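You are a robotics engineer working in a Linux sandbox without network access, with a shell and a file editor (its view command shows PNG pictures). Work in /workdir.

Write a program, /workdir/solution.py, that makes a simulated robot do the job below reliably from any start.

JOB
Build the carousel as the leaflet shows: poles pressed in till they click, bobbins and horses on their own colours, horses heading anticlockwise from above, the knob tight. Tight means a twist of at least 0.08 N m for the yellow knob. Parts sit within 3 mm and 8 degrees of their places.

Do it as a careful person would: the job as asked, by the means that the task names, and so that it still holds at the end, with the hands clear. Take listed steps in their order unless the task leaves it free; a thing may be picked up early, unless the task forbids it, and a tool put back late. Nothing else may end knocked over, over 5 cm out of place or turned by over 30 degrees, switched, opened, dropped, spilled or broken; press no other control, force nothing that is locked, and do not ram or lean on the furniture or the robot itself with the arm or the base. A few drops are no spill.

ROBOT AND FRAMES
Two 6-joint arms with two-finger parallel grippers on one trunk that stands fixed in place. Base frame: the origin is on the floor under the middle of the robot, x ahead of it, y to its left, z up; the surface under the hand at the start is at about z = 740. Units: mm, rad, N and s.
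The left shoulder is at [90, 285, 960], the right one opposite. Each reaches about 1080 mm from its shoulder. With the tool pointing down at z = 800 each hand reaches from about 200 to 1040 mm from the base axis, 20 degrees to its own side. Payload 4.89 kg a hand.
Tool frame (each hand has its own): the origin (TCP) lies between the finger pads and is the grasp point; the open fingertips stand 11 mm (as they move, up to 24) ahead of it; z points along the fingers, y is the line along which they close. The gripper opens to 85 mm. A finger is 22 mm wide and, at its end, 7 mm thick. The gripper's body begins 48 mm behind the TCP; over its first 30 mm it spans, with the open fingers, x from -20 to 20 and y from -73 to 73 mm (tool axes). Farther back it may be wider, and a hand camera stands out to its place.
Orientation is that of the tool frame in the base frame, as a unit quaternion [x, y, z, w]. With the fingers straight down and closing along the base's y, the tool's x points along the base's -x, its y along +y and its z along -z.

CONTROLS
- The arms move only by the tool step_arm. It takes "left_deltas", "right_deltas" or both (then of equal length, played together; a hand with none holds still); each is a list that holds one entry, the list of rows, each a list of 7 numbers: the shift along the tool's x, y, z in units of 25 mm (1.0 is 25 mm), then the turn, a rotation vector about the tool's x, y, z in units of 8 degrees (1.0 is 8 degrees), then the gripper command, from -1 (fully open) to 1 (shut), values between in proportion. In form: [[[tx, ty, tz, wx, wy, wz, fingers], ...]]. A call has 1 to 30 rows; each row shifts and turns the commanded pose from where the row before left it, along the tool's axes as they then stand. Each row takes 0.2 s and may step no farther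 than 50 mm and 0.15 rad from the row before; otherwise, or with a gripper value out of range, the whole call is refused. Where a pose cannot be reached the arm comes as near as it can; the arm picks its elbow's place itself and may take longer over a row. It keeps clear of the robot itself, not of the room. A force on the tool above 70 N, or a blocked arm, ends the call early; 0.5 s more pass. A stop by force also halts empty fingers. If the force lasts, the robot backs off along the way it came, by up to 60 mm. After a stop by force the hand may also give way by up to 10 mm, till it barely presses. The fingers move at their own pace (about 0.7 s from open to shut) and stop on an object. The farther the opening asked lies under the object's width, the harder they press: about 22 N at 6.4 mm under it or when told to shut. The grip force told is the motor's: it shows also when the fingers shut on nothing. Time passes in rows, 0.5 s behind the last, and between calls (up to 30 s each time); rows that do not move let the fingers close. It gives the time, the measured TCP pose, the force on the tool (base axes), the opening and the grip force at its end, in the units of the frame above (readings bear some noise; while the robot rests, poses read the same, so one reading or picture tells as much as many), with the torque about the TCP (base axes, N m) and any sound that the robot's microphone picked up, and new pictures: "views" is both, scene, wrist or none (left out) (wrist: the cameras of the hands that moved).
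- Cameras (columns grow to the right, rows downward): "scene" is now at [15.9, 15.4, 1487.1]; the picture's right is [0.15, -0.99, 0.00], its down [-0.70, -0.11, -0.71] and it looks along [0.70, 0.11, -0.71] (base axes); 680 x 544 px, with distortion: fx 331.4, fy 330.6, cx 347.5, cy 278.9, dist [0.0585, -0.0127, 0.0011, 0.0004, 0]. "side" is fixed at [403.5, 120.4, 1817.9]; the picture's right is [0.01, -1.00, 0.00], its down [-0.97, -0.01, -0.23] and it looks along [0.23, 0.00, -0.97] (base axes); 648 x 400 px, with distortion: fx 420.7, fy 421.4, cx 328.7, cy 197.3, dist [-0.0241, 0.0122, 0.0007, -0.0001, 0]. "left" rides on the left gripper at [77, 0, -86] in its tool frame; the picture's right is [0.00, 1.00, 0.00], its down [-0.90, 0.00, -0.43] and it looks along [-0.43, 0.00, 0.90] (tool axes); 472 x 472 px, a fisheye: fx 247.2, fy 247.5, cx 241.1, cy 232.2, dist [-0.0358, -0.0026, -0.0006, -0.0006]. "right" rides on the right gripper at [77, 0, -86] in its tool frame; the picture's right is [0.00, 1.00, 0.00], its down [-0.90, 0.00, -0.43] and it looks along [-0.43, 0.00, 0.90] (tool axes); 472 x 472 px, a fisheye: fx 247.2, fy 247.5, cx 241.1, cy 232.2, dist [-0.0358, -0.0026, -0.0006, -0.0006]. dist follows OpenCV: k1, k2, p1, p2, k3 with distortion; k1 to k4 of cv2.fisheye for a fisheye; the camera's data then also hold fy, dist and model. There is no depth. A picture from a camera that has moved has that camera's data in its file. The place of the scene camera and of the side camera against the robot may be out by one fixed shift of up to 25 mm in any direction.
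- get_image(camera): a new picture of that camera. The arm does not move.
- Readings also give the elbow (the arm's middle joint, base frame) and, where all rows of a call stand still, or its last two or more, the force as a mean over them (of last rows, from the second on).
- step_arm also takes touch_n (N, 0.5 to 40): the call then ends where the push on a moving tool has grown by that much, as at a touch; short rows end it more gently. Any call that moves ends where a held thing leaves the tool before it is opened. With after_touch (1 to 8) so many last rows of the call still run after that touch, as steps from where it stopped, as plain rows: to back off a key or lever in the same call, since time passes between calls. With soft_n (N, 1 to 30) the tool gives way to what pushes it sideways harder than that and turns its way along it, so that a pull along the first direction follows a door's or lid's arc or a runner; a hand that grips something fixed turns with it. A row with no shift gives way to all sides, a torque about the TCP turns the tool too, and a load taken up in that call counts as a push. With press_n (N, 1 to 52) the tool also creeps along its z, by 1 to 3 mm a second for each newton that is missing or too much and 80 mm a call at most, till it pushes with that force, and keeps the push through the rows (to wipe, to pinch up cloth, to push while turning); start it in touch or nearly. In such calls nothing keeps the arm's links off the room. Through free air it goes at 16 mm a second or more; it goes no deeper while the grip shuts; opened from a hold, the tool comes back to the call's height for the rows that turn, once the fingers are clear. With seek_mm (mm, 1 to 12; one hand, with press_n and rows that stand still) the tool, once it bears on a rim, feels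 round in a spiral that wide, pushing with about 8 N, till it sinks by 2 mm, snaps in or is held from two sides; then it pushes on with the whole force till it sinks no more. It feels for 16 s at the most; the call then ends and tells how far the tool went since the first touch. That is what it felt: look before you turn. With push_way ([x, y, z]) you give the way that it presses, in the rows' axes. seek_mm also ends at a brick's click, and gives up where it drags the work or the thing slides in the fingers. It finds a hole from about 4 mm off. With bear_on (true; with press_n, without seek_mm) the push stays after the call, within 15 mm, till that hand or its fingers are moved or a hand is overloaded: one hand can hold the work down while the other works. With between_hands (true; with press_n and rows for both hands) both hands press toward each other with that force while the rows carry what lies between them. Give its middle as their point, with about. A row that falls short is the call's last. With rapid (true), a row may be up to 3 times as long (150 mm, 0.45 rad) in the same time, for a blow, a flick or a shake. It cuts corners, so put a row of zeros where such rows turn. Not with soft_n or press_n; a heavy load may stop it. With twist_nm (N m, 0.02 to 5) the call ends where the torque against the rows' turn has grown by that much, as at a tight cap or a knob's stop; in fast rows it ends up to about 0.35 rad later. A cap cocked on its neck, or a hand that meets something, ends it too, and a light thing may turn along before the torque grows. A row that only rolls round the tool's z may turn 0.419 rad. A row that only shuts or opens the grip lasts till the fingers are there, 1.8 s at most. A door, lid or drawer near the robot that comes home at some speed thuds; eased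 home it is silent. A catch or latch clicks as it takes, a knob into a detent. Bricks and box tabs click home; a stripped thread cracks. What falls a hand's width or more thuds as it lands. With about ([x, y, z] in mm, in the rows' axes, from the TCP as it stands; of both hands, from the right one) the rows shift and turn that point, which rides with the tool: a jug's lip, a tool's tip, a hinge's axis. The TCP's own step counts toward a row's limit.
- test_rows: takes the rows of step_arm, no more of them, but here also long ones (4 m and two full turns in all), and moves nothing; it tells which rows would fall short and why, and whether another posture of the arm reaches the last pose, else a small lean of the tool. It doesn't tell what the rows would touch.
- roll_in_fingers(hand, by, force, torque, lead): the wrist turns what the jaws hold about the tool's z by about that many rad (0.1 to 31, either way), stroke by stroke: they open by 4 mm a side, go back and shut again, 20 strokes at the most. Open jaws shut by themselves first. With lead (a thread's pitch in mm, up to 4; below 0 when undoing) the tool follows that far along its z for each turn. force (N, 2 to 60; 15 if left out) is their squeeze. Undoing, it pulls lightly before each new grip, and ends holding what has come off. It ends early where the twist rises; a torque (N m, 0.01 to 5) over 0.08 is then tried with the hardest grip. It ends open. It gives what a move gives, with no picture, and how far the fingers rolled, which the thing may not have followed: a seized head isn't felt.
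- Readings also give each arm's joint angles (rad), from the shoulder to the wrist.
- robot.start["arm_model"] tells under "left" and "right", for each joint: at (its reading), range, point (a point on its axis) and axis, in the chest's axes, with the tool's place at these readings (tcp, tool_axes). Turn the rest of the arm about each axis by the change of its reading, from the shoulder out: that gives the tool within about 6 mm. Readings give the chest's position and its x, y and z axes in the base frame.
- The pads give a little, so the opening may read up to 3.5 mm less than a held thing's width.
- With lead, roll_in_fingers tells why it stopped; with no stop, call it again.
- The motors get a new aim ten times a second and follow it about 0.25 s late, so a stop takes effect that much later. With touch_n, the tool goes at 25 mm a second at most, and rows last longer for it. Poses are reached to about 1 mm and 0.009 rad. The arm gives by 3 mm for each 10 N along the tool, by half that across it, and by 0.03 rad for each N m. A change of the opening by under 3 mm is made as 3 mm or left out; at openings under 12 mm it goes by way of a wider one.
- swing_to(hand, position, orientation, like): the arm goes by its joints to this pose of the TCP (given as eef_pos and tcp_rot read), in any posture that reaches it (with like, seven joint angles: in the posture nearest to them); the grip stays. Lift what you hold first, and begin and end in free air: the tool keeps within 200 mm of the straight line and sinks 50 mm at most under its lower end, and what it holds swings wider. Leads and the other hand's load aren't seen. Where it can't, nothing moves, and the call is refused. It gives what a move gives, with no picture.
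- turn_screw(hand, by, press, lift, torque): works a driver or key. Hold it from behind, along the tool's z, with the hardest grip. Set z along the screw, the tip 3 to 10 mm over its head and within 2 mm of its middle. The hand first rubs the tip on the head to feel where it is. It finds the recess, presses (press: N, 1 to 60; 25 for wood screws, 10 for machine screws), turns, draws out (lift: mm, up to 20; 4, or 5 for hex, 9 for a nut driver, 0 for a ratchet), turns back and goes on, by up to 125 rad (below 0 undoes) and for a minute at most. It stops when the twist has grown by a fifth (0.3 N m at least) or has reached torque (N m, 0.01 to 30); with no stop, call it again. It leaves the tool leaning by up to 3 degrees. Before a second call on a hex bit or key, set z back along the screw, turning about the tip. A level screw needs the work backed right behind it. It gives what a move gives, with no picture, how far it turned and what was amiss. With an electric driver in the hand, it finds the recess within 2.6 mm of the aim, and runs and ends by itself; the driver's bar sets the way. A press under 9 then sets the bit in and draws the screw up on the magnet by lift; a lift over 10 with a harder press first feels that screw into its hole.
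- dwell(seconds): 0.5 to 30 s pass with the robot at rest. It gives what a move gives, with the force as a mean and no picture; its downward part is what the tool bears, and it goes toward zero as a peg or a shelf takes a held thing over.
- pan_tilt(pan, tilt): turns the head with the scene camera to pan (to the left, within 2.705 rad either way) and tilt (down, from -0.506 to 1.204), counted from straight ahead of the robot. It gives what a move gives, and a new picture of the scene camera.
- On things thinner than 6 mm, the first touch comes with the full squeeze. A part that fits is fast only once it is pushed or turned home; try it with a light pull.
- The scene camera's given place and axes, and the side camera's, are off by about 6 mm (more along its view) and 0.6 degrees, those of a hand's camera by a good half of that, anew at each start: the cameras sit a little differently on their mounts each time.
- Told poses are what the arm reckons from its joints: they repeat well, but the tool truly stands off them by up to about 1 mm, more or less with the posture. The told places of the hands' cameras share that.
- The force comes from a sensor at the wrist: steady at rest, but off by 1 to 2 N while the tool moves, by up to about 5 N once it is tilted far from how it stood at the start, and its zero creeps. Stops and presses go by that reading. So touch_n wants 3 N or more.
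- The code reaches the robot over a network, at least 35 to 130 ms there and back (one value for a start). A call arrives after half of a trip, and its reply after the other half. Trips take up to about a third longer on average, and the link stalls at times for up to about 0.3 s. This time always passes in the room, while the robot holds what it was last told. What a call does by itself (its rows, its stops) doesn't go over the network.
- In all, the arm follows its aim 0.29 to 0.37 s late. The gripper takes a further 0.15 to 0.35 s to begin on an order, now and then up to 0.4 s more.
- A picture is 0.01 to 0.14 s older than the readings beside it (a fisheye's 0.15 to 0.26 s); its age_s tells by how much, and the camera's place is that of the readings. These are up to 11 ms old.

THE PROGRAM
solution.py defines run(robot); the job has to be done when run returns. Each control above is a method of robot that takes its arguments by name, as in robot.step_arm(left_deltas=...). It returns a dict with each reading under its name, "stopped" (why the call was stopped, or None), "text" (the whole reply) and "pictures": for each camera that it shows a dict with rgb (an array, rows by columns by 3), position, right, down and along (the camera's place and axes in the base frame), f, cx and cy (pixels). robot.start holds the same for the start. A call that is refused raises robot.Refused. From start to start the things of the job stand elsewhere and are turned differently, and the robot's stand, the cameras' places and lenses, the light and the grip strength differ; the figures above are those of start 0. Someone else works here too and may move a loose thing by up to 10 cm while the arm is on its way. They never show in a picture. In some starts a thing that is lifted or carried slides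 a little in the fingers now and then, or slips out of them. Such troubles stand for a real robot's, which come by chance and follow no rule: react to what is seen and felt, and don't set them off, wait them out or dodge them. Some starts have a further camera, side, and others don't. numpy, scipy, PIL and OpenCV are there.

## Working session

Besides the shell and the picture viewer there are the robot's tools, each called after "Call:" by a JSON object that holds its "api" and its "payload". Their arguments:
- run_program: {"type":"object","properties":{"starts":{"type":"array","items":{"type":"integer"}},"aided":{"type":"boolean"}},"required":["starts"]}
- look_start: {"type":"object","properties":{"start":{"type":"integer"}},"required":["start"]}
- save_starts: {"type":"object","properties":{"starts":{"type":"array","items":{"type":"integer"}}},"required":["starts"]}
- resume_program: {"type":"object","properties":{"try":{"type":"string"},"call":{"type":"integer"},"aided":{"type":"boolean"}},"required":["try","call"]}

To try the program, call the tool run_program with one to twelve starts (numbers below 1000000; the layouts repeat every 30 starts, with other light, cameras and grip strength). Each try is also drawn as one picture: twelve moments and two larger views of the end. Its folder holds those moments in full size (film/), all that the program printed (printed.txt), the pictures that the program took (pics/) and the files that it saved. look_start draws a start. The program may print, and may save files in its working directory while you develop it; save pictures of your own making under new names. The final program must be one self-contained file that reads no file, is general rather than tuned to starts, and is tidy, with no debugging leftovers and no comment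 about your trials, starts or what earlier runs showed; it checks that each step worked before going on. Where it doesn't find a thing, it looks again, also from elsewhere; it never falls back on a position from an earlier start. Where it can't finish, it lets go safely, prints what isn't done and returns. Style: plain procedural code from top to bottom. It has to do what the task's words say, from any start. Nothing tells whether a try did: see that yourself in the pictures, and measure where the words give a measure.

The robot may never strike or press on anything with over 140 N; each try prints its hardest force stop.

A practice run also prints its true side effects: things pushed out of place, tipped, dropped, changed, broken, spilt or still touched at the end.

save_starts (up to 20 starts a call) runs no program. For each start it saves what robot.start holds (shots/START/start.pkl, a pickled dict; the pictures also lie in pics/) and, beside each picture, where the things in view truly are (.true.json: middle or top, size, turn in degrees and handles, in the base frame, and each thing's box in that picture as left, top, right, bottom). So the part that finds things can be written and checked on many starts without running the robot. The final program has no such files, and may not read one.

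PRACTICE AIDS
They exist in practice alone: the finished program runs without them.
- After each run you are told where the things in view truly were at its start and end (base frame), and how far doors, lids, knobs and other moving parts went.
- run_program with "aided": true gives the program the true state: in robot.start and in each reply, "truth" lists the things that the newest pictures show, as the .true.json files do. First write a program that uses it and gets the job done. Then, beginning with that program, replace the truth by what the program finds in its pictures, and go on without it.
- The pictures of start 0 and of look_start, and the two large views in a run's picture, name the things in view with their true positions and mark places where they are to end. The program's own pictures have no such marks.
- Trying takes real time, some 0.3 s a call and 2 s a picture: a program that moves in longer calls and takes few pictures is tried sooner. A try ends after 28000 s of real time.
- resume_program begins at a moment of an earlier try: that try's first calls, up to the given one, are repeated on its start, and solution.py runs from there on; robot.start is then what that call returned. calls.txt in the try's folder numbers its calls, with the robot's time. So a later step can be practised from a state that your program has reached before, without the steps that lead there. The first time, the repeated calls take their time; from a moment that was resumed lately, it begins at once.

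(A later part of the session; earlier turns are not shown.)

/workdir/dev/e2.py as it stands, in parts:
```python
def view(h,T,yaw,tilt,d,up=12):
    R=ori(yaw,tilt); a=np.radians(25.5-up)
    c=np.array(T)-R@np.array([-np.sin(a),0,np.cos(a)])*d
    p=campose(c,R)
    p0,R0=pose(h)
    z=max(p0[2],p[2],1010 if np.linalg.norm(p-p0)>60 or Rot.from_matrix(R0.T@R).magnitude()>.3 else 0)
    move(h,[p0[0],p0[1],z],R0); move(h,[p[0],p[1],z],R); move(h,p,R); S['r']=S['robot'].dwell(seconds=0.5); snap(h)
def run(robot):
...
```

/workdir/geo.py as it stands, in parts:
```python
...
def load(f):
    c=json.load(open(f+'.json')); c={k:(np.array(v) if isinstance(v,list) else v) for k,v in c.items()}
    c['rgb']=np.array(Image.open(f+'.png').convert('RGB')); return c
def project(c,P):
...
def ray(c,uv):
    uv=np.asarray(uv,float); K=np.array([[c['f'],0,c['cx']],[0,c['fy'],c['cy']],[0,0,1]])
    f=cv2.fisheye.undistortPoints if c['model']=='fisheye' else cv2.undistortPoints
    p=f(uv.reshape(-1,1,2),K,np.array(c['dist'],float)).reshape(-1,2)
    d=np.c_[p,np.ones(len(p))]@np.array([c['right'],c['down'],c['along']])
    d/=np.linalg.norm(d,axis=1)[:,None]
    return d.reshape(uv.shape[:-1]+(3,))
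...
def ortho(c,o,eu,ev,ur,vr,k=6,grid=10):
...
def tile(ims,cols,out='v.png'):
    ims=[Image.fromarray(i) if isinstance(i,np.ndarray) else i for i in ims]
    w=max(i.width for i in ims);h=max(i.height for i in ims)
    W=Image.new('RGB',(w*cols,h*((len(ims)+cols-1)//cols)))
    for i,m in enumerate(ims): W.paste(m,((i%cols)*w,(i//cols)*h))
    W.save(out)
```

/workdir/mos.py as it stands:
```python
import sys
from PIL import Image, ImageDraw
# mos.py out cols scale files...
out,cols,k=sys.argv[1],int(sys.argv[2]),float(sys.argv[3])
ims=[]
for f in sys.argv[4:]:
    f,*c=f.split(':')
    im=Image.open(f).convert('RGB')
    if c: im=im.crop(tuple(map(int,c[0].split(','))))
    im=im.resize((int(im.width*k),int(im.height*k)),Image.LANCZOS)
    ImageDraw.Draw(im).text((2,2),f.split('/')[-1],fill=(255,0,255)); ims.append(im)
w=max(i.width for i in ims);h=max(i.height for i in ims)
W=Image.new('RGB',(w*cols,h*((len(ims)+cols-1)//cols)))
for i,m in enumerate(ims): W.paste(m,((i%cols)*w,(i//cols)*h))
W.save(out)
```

```bash
cd /workdir; cat > dev/x1.py <<'E'
import numpy as np, cv2, time, os, pickle
from scipy.spatial.transform import Rotation as Rot
np.set_printoptions(precision=2,suppress=True)
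DOWN=np.diag([-1.,1,-1]); UP=np.array([0,0,1.])
S={}
def Rz(a): return Rot.from_rotvec([0,0,a]).as_matrix()
def Ry(a): return Rot.from_rotvec([0,a,0]).as_matrix()
def ori(yaw,tilt=0): return Rz(np.radians(yaw))@Ry(-np.radians(tilt))@DOWN
def log(*a): print(*a,file=open('log.txt','a'))
def pose(h): 
    r=S['r']; return np.array(r[h+'_eef_pos'],float),Rot.from_quat(r[h+'_tcp_rot']).as_matrix()
def ik(h,p,R):
    s=1 if h=='left' else -1
    z=R[:,2]; W=p-242*z-np.array([60,420*s,960]); r=np.hypot(*W[:2])
    psi=np.arctan2(W[1],W[0])+s*np.arcsin(134/r)
    f=np.array([np.cos(psi),np.sin(psi),0]);u=np.array([-f[1],f[0],0])
    a=np.cross(z,u);a/=np.linalg.norm(a)
    V=W-100*a; x,y=V@f,V[2]
    c=(x*x+y*y-425**2-392**2)/(2*425*392)
    if abs(c)>1: return None
    q4=np.arccos(c); q2=np.arctan2(x,y)-np.arctan2(392*np.sin(q4),425+392*c)
    phi=np.arctan2(-a[2],a@f)
    q6=np.pi/2+s*np.arcsin(z@u)
    q7=-s*np.arctan2(np.cross(-a,R[:,0])@z,-a@R[:,0])
    return np.array([-s*psi,q2,0,q4,q2+q4-phi,q6,q7])
def move(h,p,R,g=-1,step=45,**kw):
    robot=S['robot']
    p0,R0=S.get(h) or pose(h); p=np.array(p,float)
    if ik(h,p,R) is None: print('unreach',p); return
    ax=np.cross(R0[:,2],R[:,2]); sw=ax/(np.linalg.norm(ax)+1e-12)*np.arctan2(np.linalg.norm(ax),R0[:,2]@R[:,2])
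    T=(Rot.from_rotvec(sw).as_matrix()@R0).T@R; spin=np.arctan2(T[1,0],T[0,0])
    want=(ik(h,p,R)[6]-ik(h,p0,R0)[6])*(-1 if h=='left' else 1)
    spin+=2*np.pi*np.round((want-spin)/2/np.pi)
    n=int(max(1,np.ceil(np.linalg.norm(p-p0)/step),np.ceil(np.hypot(spin,np.linalg.norm(sw))/0.14)))
    rows=[]; Rs=[Rot.from_rotvec(sw*i/n).as_matrix()@R0@Rz(spin*i/n) for i in range(n+1)]
    for i in range(n):
        rows.append([*(Rs[i].T@(p-p0)/n/25),*(np.degrees(Rot.from_matrix(Rs[i].T@Rs[i+1]).as_rotvec())/8),g])
    for i in range(0,n,30):
        S['r']=robot.step_arm(**{h+'_deltas':[np.array(rows[i:i+30]).tolist()]},**kw)
    S[h]=(p,R); rep(h)
    return S['r']
def rep(h):
    p,R=S[h];q,Q=pose(h)
    log(h,np.round(p,1),'err',np.round(q-p,1),np.degrees(Rot.from_matrix(Q@R.T).as_rotvec()),'t',S['r']['time_s'],'F',S['r'][h+'_ft_force'],'w',S['r'][h+'_width'],S['r']['stopped'],round(np.abs(ik(h,q,Q)-S['r'][h+'_joint angles']).max(),4))
def snap(h):
    r=S['robot'].get_image(camera=h); r['state']={k:v for k,v in S['r'].items() if k not in ('pictures','truth')}
    S.setdefault('log',[]).append(r)
    return r
def campose(c,R): return np.array(c)-R@np.array([77,0,-86.])
E
sed -i "s/dwell(seconds=0.5); snap(h)/dwell(seconds=0.5); rep(h); snap(h)/" dev/e2.py; cat dev/x1.py dev/e2.py > solution.py
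python3 - <<'E'
import pickle
L=pickle.load(open('/workdir/runs/006_start0/log.pkl','rb'))
for r in L[:16]:
    T=r['truth']; T=T['things'] if isinstance(T,dict) else T
    print(r['state']['time_s'],r['state']['left_eef_pos'],[t['centre'] for t in T if 'foot' in t['name']])
for r in L[16:]:
    T=r['truth']; T=T['things'] if isinstance(T,dict) else T
    print(r['state']['time_s'],[t['centre'][0] for t in T if 'foot' in t['name']],end=' ')
E
```

```text
7.7 [962.6, 421.6, 954.6] [[744.0, 40.0, 853.0]]
15.1 [1005.0, 246.2, 954.4] [[744.0, 40.0, 853.0]]
21.4 [783.9, 301.9, 868.1] [[744.0, 40.0, 853.0]]
29.2 [753.6, 270.7, 868.3] [[744.0, 40.0, 853.0]]
39.2 [754.5, 331.8, 868.8] [[744.0, 40.0, 853.0]]
46.5 [725.6, 311.3, 868.5] [[744.0, 40.0, 853.0]]
52.1 [732.4, 323.6, 1008.4] [[744.0, 40.0, 853.0]]
56.6 [731.7, 325.9, 1009.5] [[744.0, 40.0, 853.0]]
61.0 [731.1, 326.7, 1009.4] [[744.0, 40.0, 853.0]]
65.4 [728.2, 327.0, 1008.6] [[744.0, 40.0, 853.0]]
74.4 [485.4, 240.7, 811.5] [[744.0, 40.0, 853.0]]
82.7 [481.6, 321.4, 819.3] [[744.0, 40.0, 853.0]]
89.7 [564.6, 282.4, 813.8] [[744.0, 40.0, 853.0]]
96.1 [519.6, 440.2, 871.7] [[744.0, 40.0, 853.0]]
103.0 [710.4, 97.8, 1032.3] [[744.0, 40.0, 853.0]]
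108.8 [712.7, 96.5, 919.0] [[832.0, 18.0, 853.0]]
117.9 [832.0] 117.9 [832.0] 123.6 [832.0] 123.6 [832.0] 127.8 [832.0] 127.8 [832.0] 132.0 [832.0] 132.0 [832.0] 136.2 [832.0] 136.2 [832.0] 148.7 [832.0] 156.5 [832.0] 163.9 [832.0] 168.3 [832.0] 172.8 [832.0] 177.2 [832.0] 181.6 [832.0] 186.0 [832.0] 190.6 [832.0] 195.2 [832.0] 
```

Call:
{"api": "run_program", "payload": {"starts": [0], "aided": true}}

```text
start 0: the program ran to its end; ended at 230 s after 153 calls; force stops 0; side effects: none; picture: runs/007_start0/film.png
truly, at the start (base frame, mm): carousel foot middle [744.0, 40.0, 853.0], turned -94.0 degrees; carousel turntable middle [755.0, 301.0, 758.0], turned 6.0 degrees; centre column middle [567.0, 440.0, 792.0], turned -18.0 degrees; red bobbin middle [515.0, -142.0, 750.0], turned -115.0 degrees; red horse middle [588.0, 67.0, 769.0], turned 50.0 degrees; yellow bobbin middle [647.0, -82.0, 761.0], turned 49.0 degrees; yellow horse middle [523.0, 278.0, 769.0], turned 134.0 degrees; green bobbin middle [577.0, -299.0, 753.0], turned -141.0 degrees; green horse middle [545.0, 490.0, 769.0], turned -179.0 degrees; purple bobbin middle [592.0, -60.0, 758.0], turned -175.0 degrees; purple horse middle [651.0, 575.0, 769.0], turned 129.0 degrees; orange bobbin middle [526.0, -20.0, 755.0], turned -177.0 degrees; orange horse middle [588.0, 210.0, 769.0], turned -16.0 degrees; striped canopy middle [777.0, -174.0, 766.0], turned 89.0 degrees; white pole middle [638.0, -332.0, 805.0], turned -88.0 degrees; white pole middle [676.0, -330.0, 805.0], turned -88.0 degrees
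truly, at the end (base frame, mm): carousel foot middle [744.0, 40.0, 853.0], turned -94.0 degrees; carousel turntable middle [755.0, 301.0, 758.0], turned 6.0 degrees; centre column middle [567.0, 440.0, 792.0], turned -18.0 degrees; red bobbin middle [515.0, -142.0, 750.0], turned -115.0 degrees; red horse middle [588.0, 67.0, 769.0], turned 50.0 degrees; yellow bobbin middle [647.0, -82.0, 761.0], turned 49.0 degrees; yellow horse middle [523.0, 278.0, 769.0], turned 134.0 degrees; green bobbin middle [577.0, -299.0, 753.0], turned -141.0 degrees; green horse middle [545.0, 490.0, 769.0], turned -179.0 degrees; purple bobbin middle [592.0, -60.0, 758.0], turned -175.0 degrees; purple horse middle [651.0, 575.0, 769.0], turned 129.0 degrees; orange bobbin middle [526.0, -20.0, 755.0], turned -177.0 degrees; orange horse middle [588.0, 210.0, 769.0], turned -16.0 degrees; striped canopy middle [777.0, -174.0, 766.0], turned 89.0 degrees; white pole middle [638.0, -332.0, 805.0], turned -88.0 degrees; white pole middle [676.0, -330.0, 805.0], turned -88.0 degrees
unreach [ 798.55   40.   1010.  ]
unreach [798.55  40.   993.88]
```

```bash
cd /workdir; sed -n '1,20p;130,140p' runs/007_start0/log.txt; ls runs/007_start0/pics/*.png | xargs -n1 basename | tr '\n' ' '
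```

```text
right [ 600. -450. 1050.] err [-0.2 -0.4  0.3] [ 0.11 -0.11  0.  ] t 2.0 F [-0.4, 0.0, -0.3] w 85.2 None 0.0013
left [ 674.   419.8 1010. ] err [-0.3  0.1  0.3] [0. 0. 0.] t 3.1 F [0.1, 0.1, -0.5] w 85.2 None 0.0015
left [ 962.1  421.7 1010. ] err [-0.7  0.5  0.1] [0.21 0.29 0.11] t 5.4 F [0.0, -0.1, -1.4] w 85.2 None 0.0012
left [962.1 421.7 954.8] err [-0.4  0.7  1. ] [0.24 0.08 0.1 ] t 6.6 F [0.3, 0.0, -1.0] w 85.2 None 0.0017
left [962.1 421.7 954.8] err [-0.5  0.8  0.8] [0.24 0.08 0.1 ] t 7.8 F [0.1, 0.0, -1.0] w 85.2 None 0.0012
left [ 961.6  422.5 1010. ] err [ 0.3 -0.2 -0.2] [0. 0. 0.] t 9.2 F [0.5, -0.1, -1.6] w 85.2 None 0.0011
left [1005.3  247.1 1010. ] err [-0.5  0.3  0.7] [0.22 0.19 0.1 ] t 11.2 F [-0.5, 0.5, -1.3] w 85.2 None 0.0036
left [1005.3  247.1  954.8] err [-0.5  0.2  0.8] [ 0.26 -0.07  0.11] t 12.5 F [0.0, -0.1, -0.9] w 85.2 None 0.002
left [1005.3  247.1  954.8] err [-0.6  0.2  0.5] [0.24 0.08 0.1 ] t 13.6 F [0.0, -0.1, -0.6] w 85.2 None 0.0016
left [1004.7  247.3 1010. ] err [ 0.  -0.1  0.2] [-0.01  0.11  0.  ] t 15.1 F [0.2, 0.3, -1.9] w 85.2 None 0.0031
left [ 785.3  301.  1010. ] err [-0.4  0.1  0.7] [ 0.   -0.34  0.34] t 17.1 F [-0.2, 0.1, -0.2] w 85.2 None 0.0026
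left [785.3 301.  868.5] err [-0.8  0.2 -0.2] [0.11 0.   0.34] t 18.7 F [0.0, -0.2, 0.2] w 85.2 None 0.0017
left [785.3 301.  868.5] err [-0.8  0.2  0. ] [0.11 0.   0.34] t 19.9 F [-0.4, -0.1, 0.4] w 85.2 None 0.0017
left [ 784.5  301.2 1010. ] err [-0.8  0.7  0.1] [ 0.   -0.11 -0.  ] t 21.7 F [-0.8, -0.4, -0.9] w 85.2 None 0.0016
left [ 755.   270.7 1010. ] err [-0.3  0.1  0.2] [-0.08 -0.08 -0.  ] t 24.9 F [-0.2, 0.1, -0.7] w 85.2 None 0.0019
left [755.  270.7 868.5] err [-0.5  0.1  0. ] [ 0.  0. -0.] t 26.6 F [-0.3, 0.4, 0.1] w 85.2 None 0.0013
left [755.  270.7 868.5] err [-0.4  0.2 -0.2] [-0.08 -0.08 -0.  ] t 27.7 F [-0.7, 0.4, 0.2] w 85.2 None 0.0016
left [ 754.6  270.9 1010. ] err [-0.4  0.1  0.5] [0. 0. 0.] t 29.5 F [-0.7, 0.3, -0.3] w 85.2 None 0.0017
left [ 755.   331.3 1010. ] err [-0.3 -0.1  0.2] [-0.   -0.16  0.32] t 34.9 F [-0.2, -1.0, 0.1] w 85.2 None 0.0019
left [755.  331.3 868.5] err [-0.2 -0.2  0.5] [-0.   -0.16  0.16] t 36.6 F [-0.4, 0.0, 0.2] w 85.2 None 0.0011
000_left.png 000_right.png 000_scene.png 000_side.png 007_left.png 013_left.png 019_left.png 025_left.png 031_left.png 037_left.png 044_left.png 051_left.png 057_left.png 063_left.png 069_left.png 076_left.png 082_left.png 088_left.png 094_left.png 100_left.png 106_left.png 107_right.png 111_left.png 112_right.png 115_left.png 116_right.png 120_left.png 121_right.png 124_left.png 125_right.png 132_right.png 138_right.png 144_right.png 150_right.png 156_right.png 161_right.png 167_right.png 173_right.png 178_right.png 182_right.png 
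```

```bash
cd /workdir; python3 - <<'E'
from geo import *
P='runs/007_start0/pics/'
ims=[]
for n in ['007_left','013_left']:
    im=Image.open(P+n+'.png').rotate(180).crop((30,130,442,472)); ims.append(im.resize((int(im.width*1.8),int(im.height*1.8)),Image.LANCZOS))
tile(ims,2)
ims=[]
for n in ['106','111','115','120']:
    c=load(P+n+'_left'); c['rgb']=(255*(c['rgb']/255.)**0.6).astype(np.uint8)
    ims.append(ortho(c,[600,-120,1120],[1,0,0],[0,0,1],(-120,70) if n=='106' else (-90,90),(-35,170),3.6))
tile(ims,2,'v2.png')
E
```

```text
(no output)
```

View /workdir/v.png

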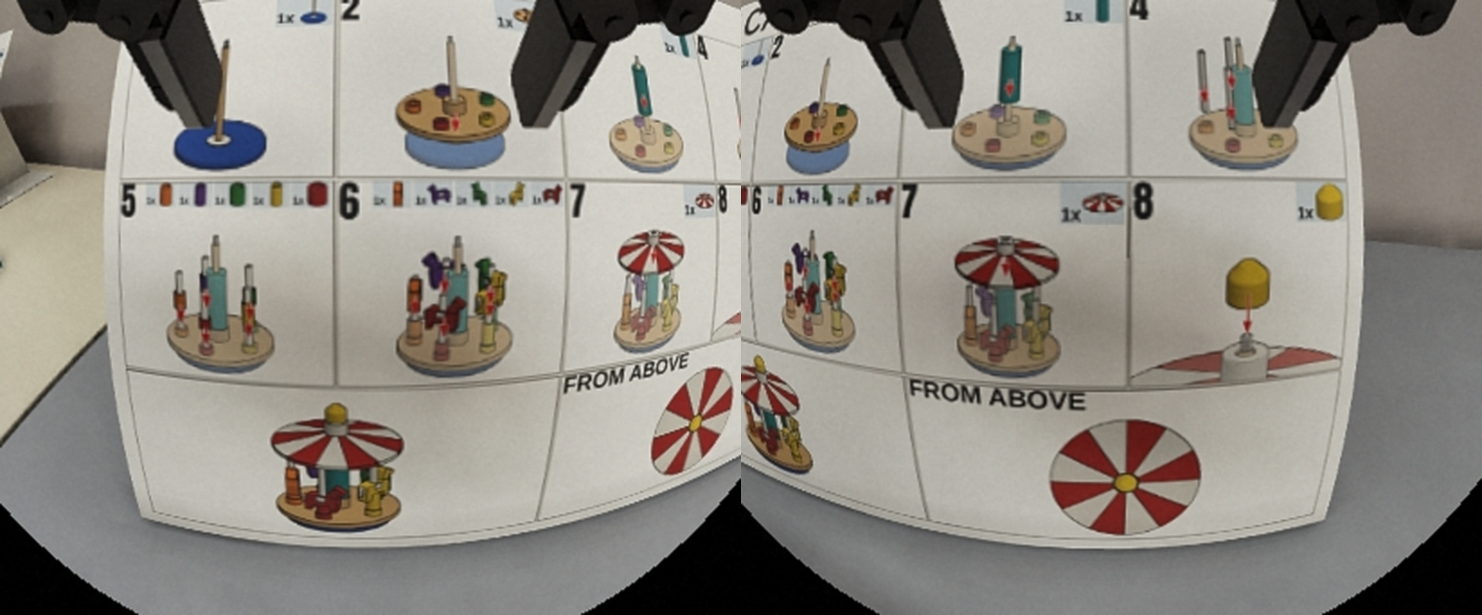

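View /workdir/v2.png

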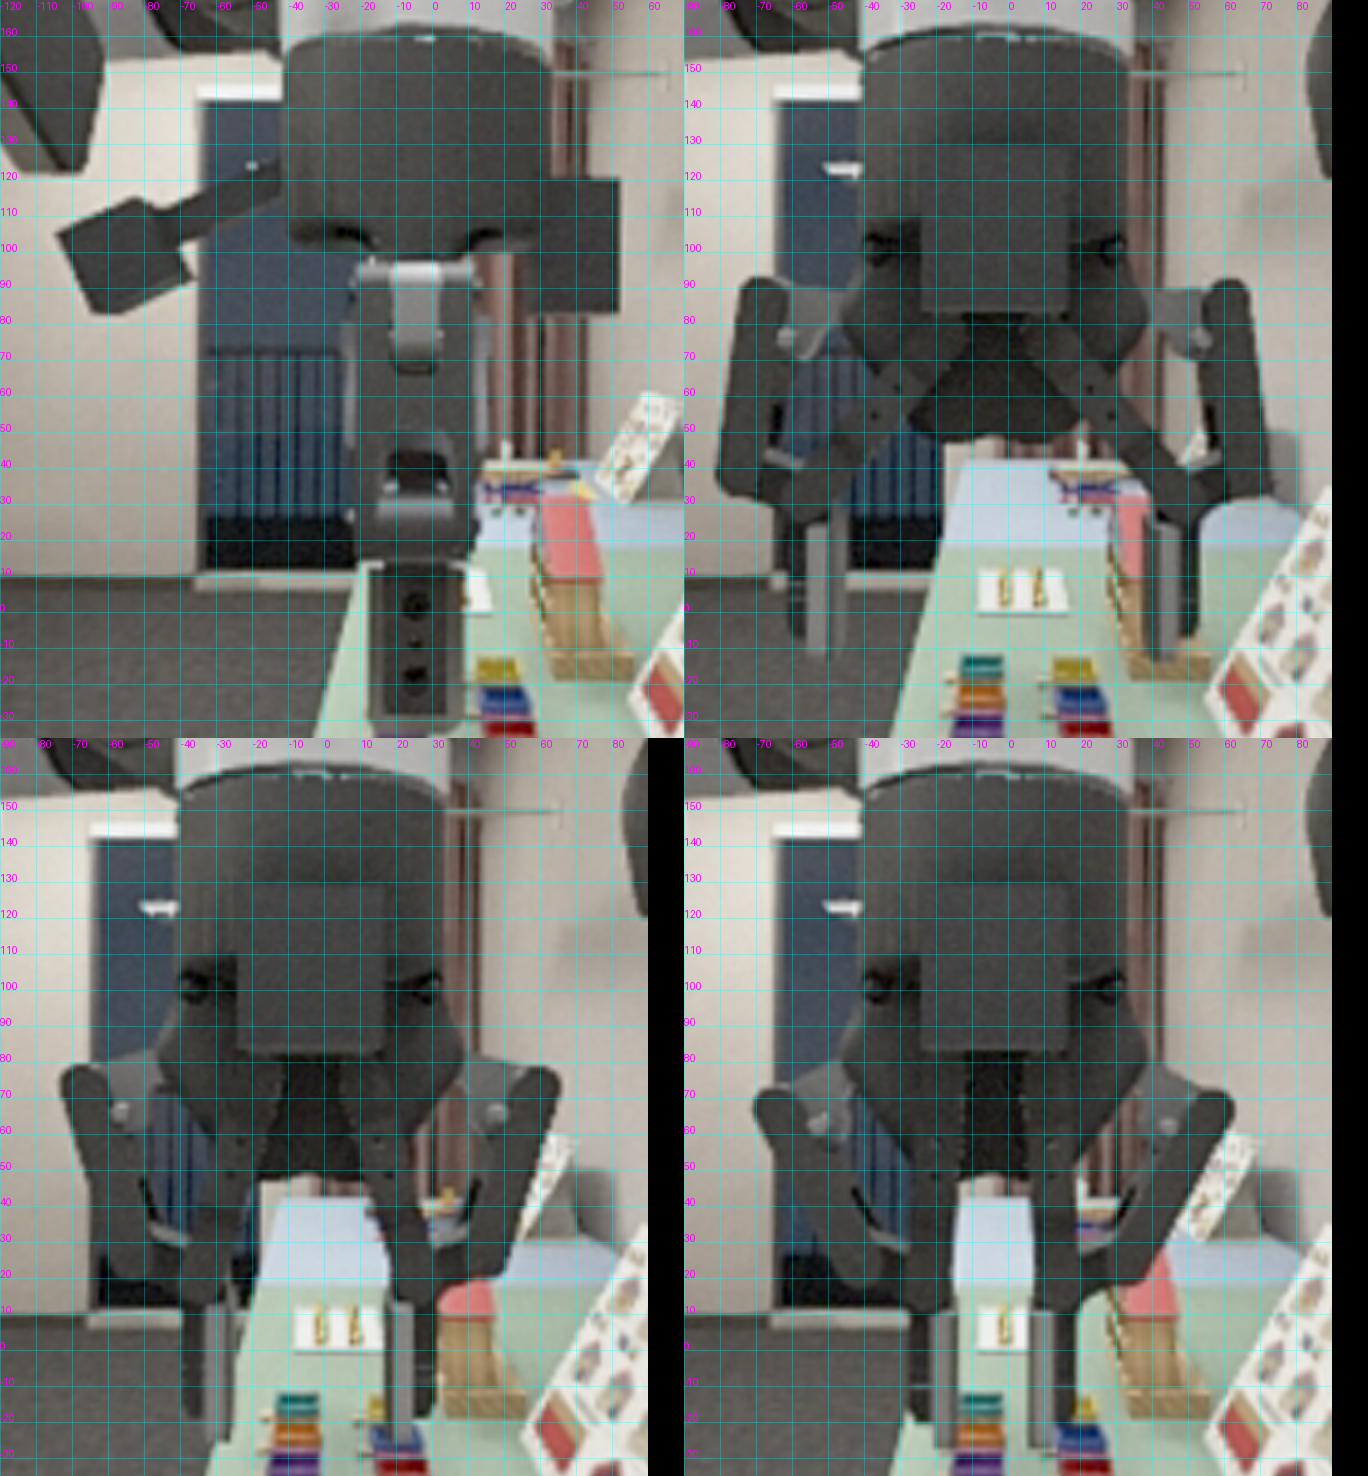

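```bash
cd /workdir; P=runs/007_start0/pics; C=121,100,361,340; python3 mos.py v.png 3 2 $P/057_left.png:$C $P/063_left.png:$C $P/069_left.png:$C $P/076_left.png:$C $P/082_left.png:$C $P/094_left.png:121,0,361,240 $P/150_right.png:$C $P/161_right.png:121,60,361,300 $P/167_right.png:121,80,361,320
```

```text
(no output)
```

View /workdir/v.png

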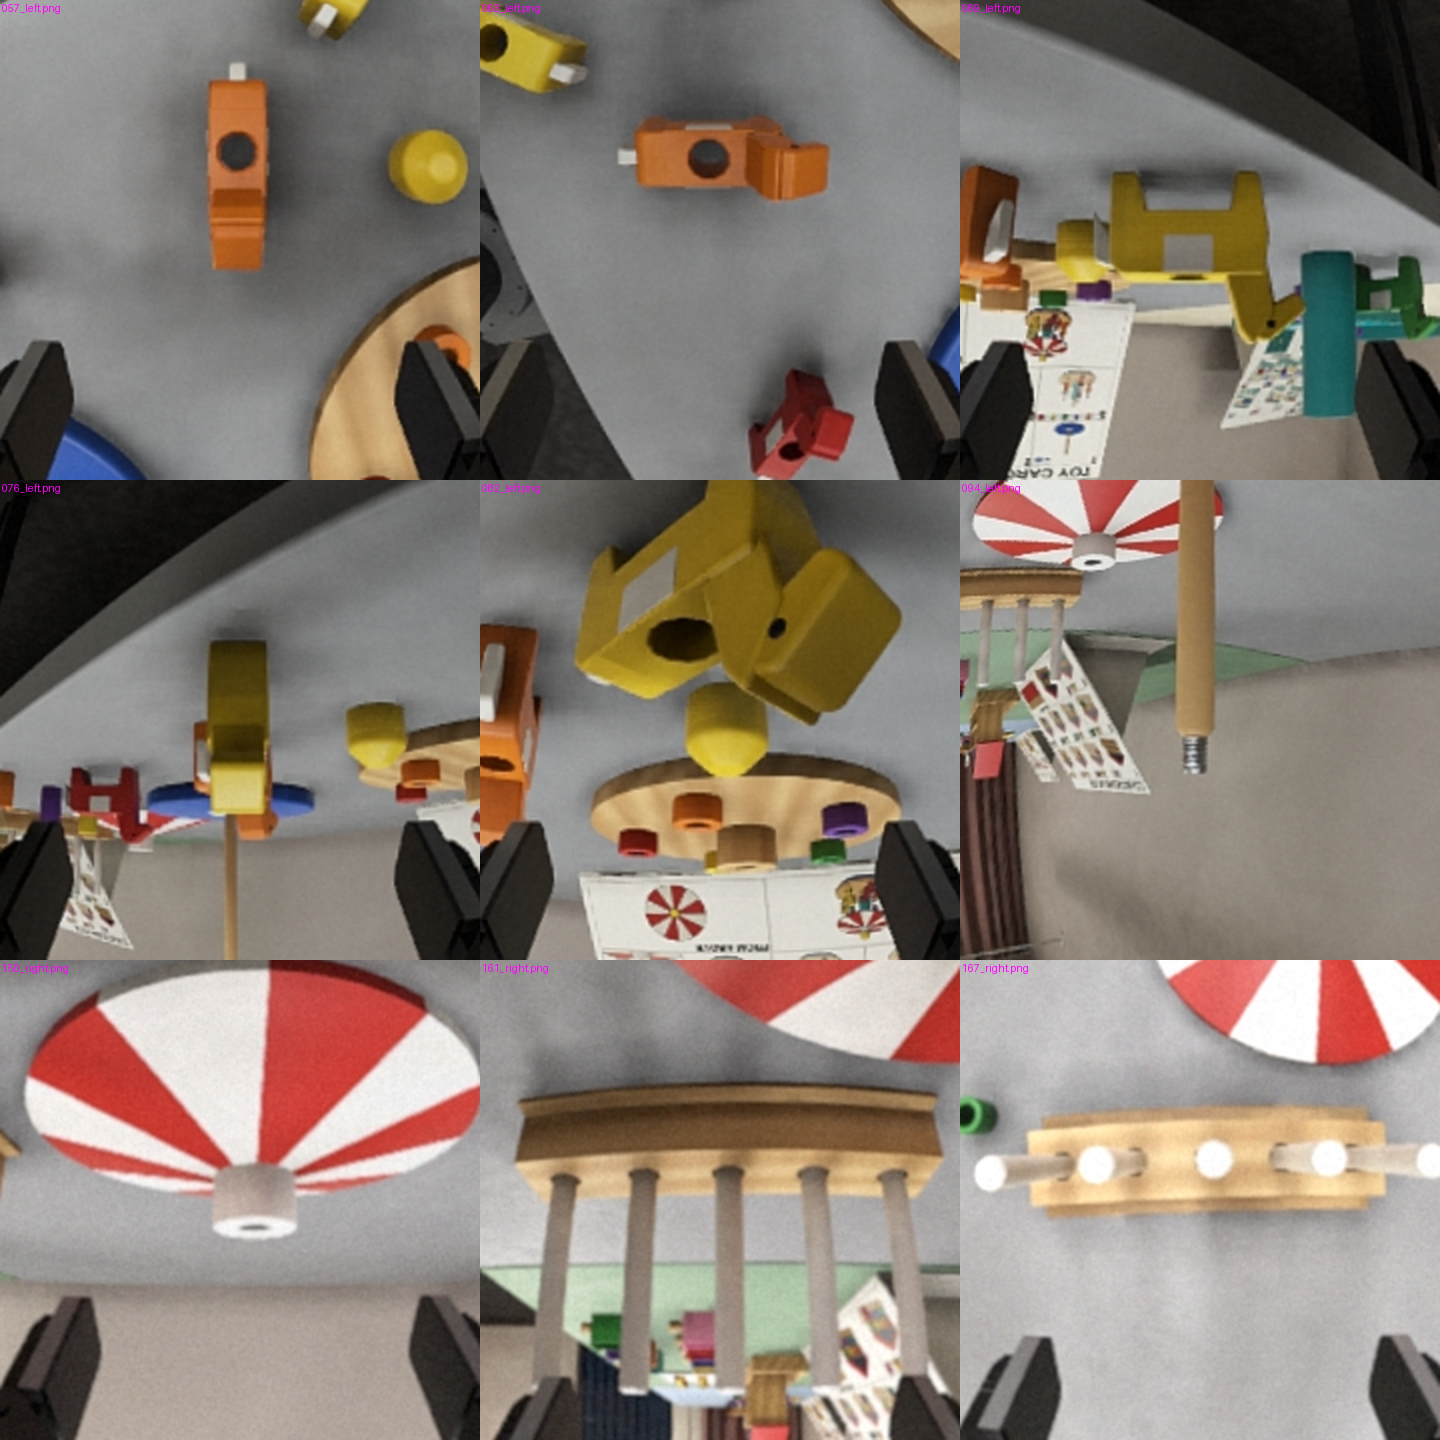

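```bash
cd /workdir; cat > he.py <<'E'
from geo import *
import itertools,time
from scipy.optimize import least_squares
from scipy.spatial.transform import Rotation as Rot
np.set_printoptions(precision=2,suppress=True)
def adj(c,x):
    M=np.array([c['right'],c['down'],c['along']]).T
    d=dict(c); d['position']=c['position']+M@x[:3]
    N=M@Rot.from_rotvec(np.radians(x[3:6])).as_matrix()
    d['right'],d['down'],d['along']=N.T
    return d
def epi(a,b,ra,rb):
    Ma=np.array([a['right'],a['down'],a['along']]);Mb=np.array([b['right'],b['down'],b['along']])
    da=ra@Ma;db=rb@Mb;t=b['position']-a['position']
    na=np.cross(t,da);nb=np.cross(t,db)
    return 247*(na*db).sum(-1)/np.sqrt((na**2).sum(-1)+(nb**2).sum(-1))
def calib(C,per=True):
    sift=cv2.SIFT_create(contrastThreshold=0.02,enable_precise_upscale=True);F=[]
    yy,xx=np.mgrid[:472,:472]
    for c in C:
        g=cv2.cvtColor(c['rgb'],cv2.COLOR_RGB2GRAY)
        m=(np.hypot(xx-c['cx'],yy-c['cy'])<235)&((yy<262)|((abs(xx-240)<72)&(yy<365)))
        k,d=sift.detectAndCompute(g,m.astype(np.uint8))
        r=ray(c,np.array([p.pt for p in k]))@np.array([c['right'],c['down'],c['along']]).T
        F.append((r,d))
    pairs=[]
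    for i,j in itertools.combinations(range(len(C)),2):
        ms=[m for m,n in cv2.BFMatcher().knnMatch(F[i][1],F[j][1],k=2) if m.distance<0.75*n.distance]
        if len(ms)<5: continue
        ra=F[i][0][[m.queryIdx for m in ms]];rb=F[j][0][[m.trainIdx for m in ms]]
        ok=abs(epi(C[i],C[j],ra,rb))<10
        if ok.sum()>=6: pairs.append((i,j,ra[ok],rb[ok]))
    def res(x):
        D=[adj(c,x[:6]+(x[6+6*i:12+6*i] if len(x)>6 else 0)) for i,c in enumerate(C)]
        return np.concatenate([epi(D[i],D[j],a,b) for i,j,a,b in pairs]+[(x[6:].reshape(-1,6)/[.5,.5,.5,.06,.06,.06]).ravel()*.3])
    x=np.zeros(6)
    for s in (3,1,.5): x=least_squares(res,x,loss='cauchy',f_scale=s).x
    r=res(x);print(len(pairs),len(r),x,np.median(abs(r)))
    if per:
        x=least_squares(res,np.r_[x,np.zeros(6*len(C))],loss='soft_l1',f_scale=.4).x
        print(x[:6],np.median(abs(res(x)[:len(r)])),x[6:].reshape(-1,6).std(0))
    return x
if __name__=='__main__':
    P='runs/007_start0/pics/';out={}
    for h,ns in (('left','007 013 019 025 031 037 044 051 057 063 069 076 082 088 094 100'),('right','107 112 132 138 144 150 156 161 167 173 178')):
        C=[load(P+n+'_'+h) for n in ns.split()]
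        x=calib(C)
        for i,n in enumerate(ns.split()): out[n]=adj(C[i],x[:6]+x[6+6*i:12+6*i])
        calib(C[2:5],False)
    pickle.dump(out,open('cal7.pkl','wb'))
E
time python3 he.py; python3 -c "import cv2,scipy,numpy;print(cv2.__version__,scipy.__version__,numpy.__version__)"
```

```text
39 792 [ 1.24  0.34  1.04 -0.06  0.33  0.13] 0.4169726123585359
[-0.08  3.9  -2.9   0.07  0.6   0.28] 0.424379504315454 [0.83 3.1  1.07 0.35 0.18 0.16]
3 42 [ -8680868.46 -45588936.96  64745351.71        -0.04        15.25
       -31.44] 0.616207374881641
22 402 [-4.6   0.26 -3.75 -0.11  0.28 -0.03] 0.7506625533333756
[-4.63 -0.24 -5.49 -0.31  0.23  0.27] 0.6886427706779201 [0.56 0.79 0.6  0.11 0.06 0.1 ]
3 69 [ 67.9  -58.78 148.77   0.27 -22.62  48.47] 1.2629293483150952
4.12.0 1.16.1 2.3.5
real	0m12.924s
user	0m16.218s
sys	0m0.560s
```

```bash
cd /workdir; cat > dims.py <<'E'
from he import *
from scipy.ndimage import map_coordinates, gaussian_filter1d
def circ(x,y,z,r):
    a=np.linspace(0,2*np.pi,48,endpoint=False); return np.c_[x+r*np.cos(a),y+r*np.sin(a),z+0*a]
def measure(c,P,L):
    uv=project(c,P); t=np.roll(uv,-1,1)-np.roll(uv,1,1); t/=np.linalg.norm(t,axis=-1,keepdims=True); n=t[...,::-1]*[1,-1]
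    s=np.arange(-L-2,L+2.01,.25)
    m=(uv[...,None,:]+n[...,None,:]*s[:,None]).reshape(-1,len(s),2).astype(np.float32)
    pr=cv2.remap(c['rgb'].astype(np.float32),m[...,0],m[...,1],cv2.INTER_CUBIC)
    g=np.linalg.norm(gaussian_filter1d(pr,2.5,axis=1,order=1),axis=2)*4*np.exp(-.5*(s/(L+1))**2)
    k=g.argmax(1); d=s[k].reshape(uv.shape[:2]); w=(g.max(1).reshape(d.shape)>8)&(abs(d)<L)
    w&=(np.linalg.norm(uv-236,axis=-1)<228)&((uv[...,1]<262)|((abs(uv[...,0]-240)<70)&(uv[...,1]<360)))
    return uv+n*d[...,None],n*w[...,None]
def solve(C,model,p0,names):
    k=len(p0); x=np.r_[p0,np.zeros(6)]
    def cams(x): return [adj(c,x[k:k+6]+(x[k+6+6*i:k+12+6*i] if len(x)>k+6 else 0)) for i,c in enumerate(C)]
    for it,L in enumerate([9,7,5,4,3,2,2,2,2]):
        if it==7: x=np.r_[x,np.zeros(6*len(C))]
        M=[measure(c,model(x[:k]),L) for c in cams(x)]
        def res(x):
            P=model(x[:k])
            return np.concatenate([((project(c,P)-m)*n).sum(-1).ravel() for c,(m,n) in zip(cams(x),M)]+[(x[:k]-p0)*(3 if it<3 else .05),x[k:k+6]/[3,3,3,.3,.3,.3],(x[k+6:].reshape(-1,6)/[.5,.5,.5,.06,.06,.06]).ravel()*.5])
        o=least_squares(res,x,loss='soft_l1',f_scale=L/4); x=o.x
        if it in(6,8):
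            r=o.fun[o.fun!=0]; print('rms',r.std().round(2),'cam',x[k:k+6],dict(zip(names.split(),x[:k].round(2).tolist())))
    print(x[k+6:].reshape(-1,6).std(0))
    return x[k:k+6],cams(x)
P='runs/007_start0/pics/'
def tt(p):
    x,y,a,R,h,rh,rb,Rs,hs,rs,ri=p
    L=[circ(x,y,740+h,R),circ(x,y,776,rh),circ(x,y,776,rb)]
    for i in range(5):
        b=np.radians(a+72*i); L+=[circ(x+Rs*np.cos(b),y+Rs*np.sin(b),740+hs,r) for r in (rs,ri)]
    return np.array(L)
if __name__=='__main__':
  C=[load(P+n+'_left') for n in '019 025 031 037 044 051'.split()]
  tile([ortho(C[0],[755,301,762],[1,0,0],[0,1,0],(-100,100),(-100,100),3.5),ortho(load(P+'132_right'),[777,-174,744],[1,0,0],[0,1,0],(-100,100),(-100,100),3.5)],2)
E
python3 dims.py
```

```text
(no output)
```

View /workdir/v.png

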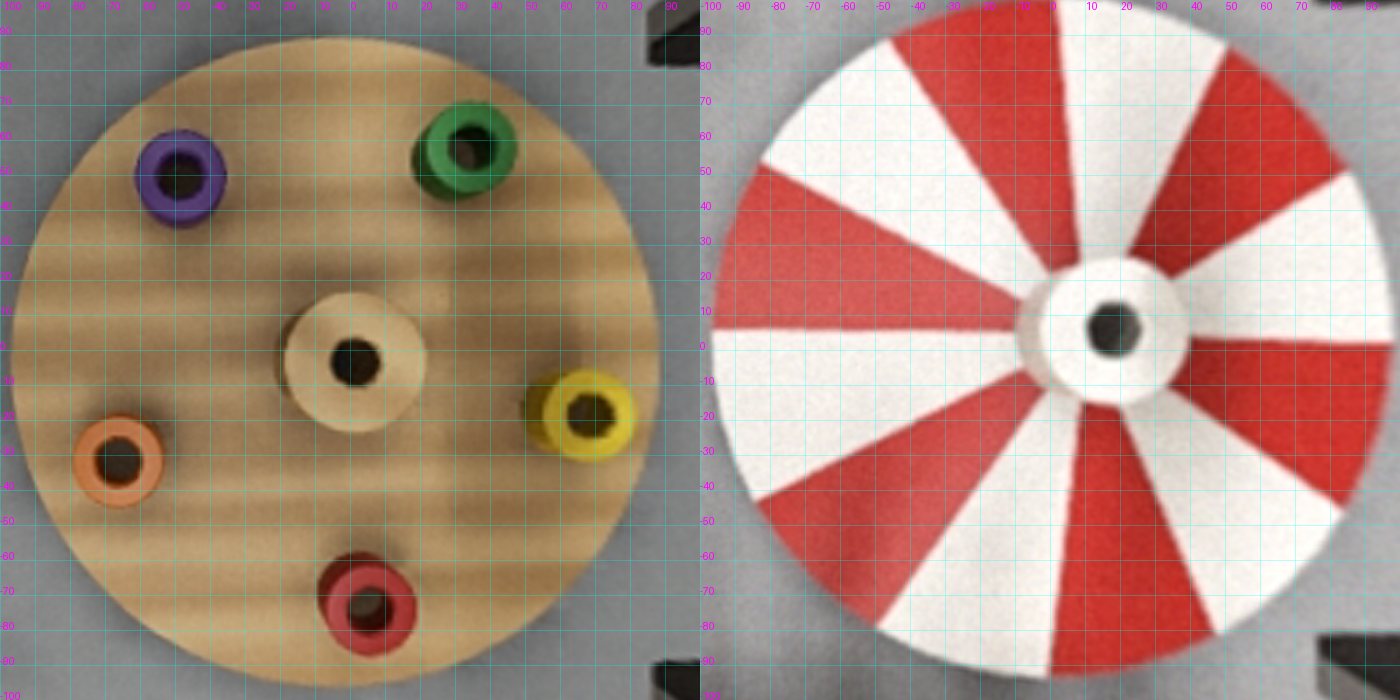

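```bash
cd /workdir; cat > dims2.py <<'E'
from dims import *
C=[load(P+n+'_left') for n in '019 025 031 037 044 051'.split()]
xl,D=solve(C,tt,np.array([755,301,-12,98,12,18,6.5,70,25,13,6.5]),'x y a R h rh rb Rs hs rs ri')
def can(p):
    x,y,R,h,rh,rb=p
    return np.array([circ(x,y,740+h,R),circ(x,y,792,rh),circ(x,y,792,rb)])
C=[load(P+n+'_right') for n in '132 138 144 150 167'.split()]
xr,E=solve(C,can,np.array([777,-174,98,5,16,6.5]),'x y R h rh rb')
pickle.dump((xl,xr),open('cal7.pkl','wb'))
L=lambda n:adj(load(P+n+'_left'),xl); Rr=lambda n:adj(load(P+n+'_right'),xr)
def side(c,o,ur,vr,k):
    d=np.array(o)-c['position']; e=np.array([d[1],-d[0],0]); e/=np.linalg.norm(e)
    return ortho(c,o,e,[0,0,1],ur,vr,k,5 if k>5 else 10)
e=lambda a:np.array([np.cos(np.radians(a)),np.sin(np.radians(a)),0])
tile([ortho(L('069'),np.array([523,278,740])+10*e(224),e(-46),[0,0,1],(-40,45),(-5,65),7),
 ortho(L('057'),[588,210,778],e(-16),e(74),(-40,45),(-35,35),7),
 side(L('094'),[744,40,740],(-40,40),(175,240),7),
 side(L('082'),[604,282,740],(-40,40),(-15,50),7),
 side(Rr('150'),[777,-174,740],(-40,40),(10,70),7),
 side(Rr('173'),[526,-20,740],(-40,40),(-10,50),7)],2)
E
python3 dims2.py
```

```text
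rms 0.45 cam [  1.95   3.8  -13.52   0.01   0.17   0.29] {'x': 753.86, 'y': 300.16, 'a': -12.62, 'R': 104.8, 'h': 10.4, 'rh': 19.92, 'rb': 6.91, 'Rs': 75.12, 'hs': 25.06, 'rs': 7.22, 'ri': 7.22}
rms 0.41 cam [ 1.97  1.41 -0.14  0.04  0.12  0.26] {'x': 753.86, 'y': 300.37, 'a': -12.61, 'R': 97.7, 'h': 12.11, 'rh': 18.57, 'rb': 6.45, 'Rs': 70.06, 'hs': 25.76, 'rs': 6.72, 'ri': 6.72}
[0.25 0.11 0.31 0.08 0.04 0.03]
rms 0.36 cam [-4.33  1.49 -5.45  0.07  0.2   0.07] {'x': 776.93, 'y': -173.43, 'R': 98.03, 'h': 7.41, 'rh': 16.94, 'rb': 6.26}
rms 0.33 cam [-4.21  1.38 -4.99  0.07  0.17  0.1 ] {'x': 776.94, 'y': -173.41, 'R': 97.85, 'h': 7.33, 'rh': 16.91, 'rb': 6.24}
[0.11 0.21 0.08 0.03 0.01 0.01]
```

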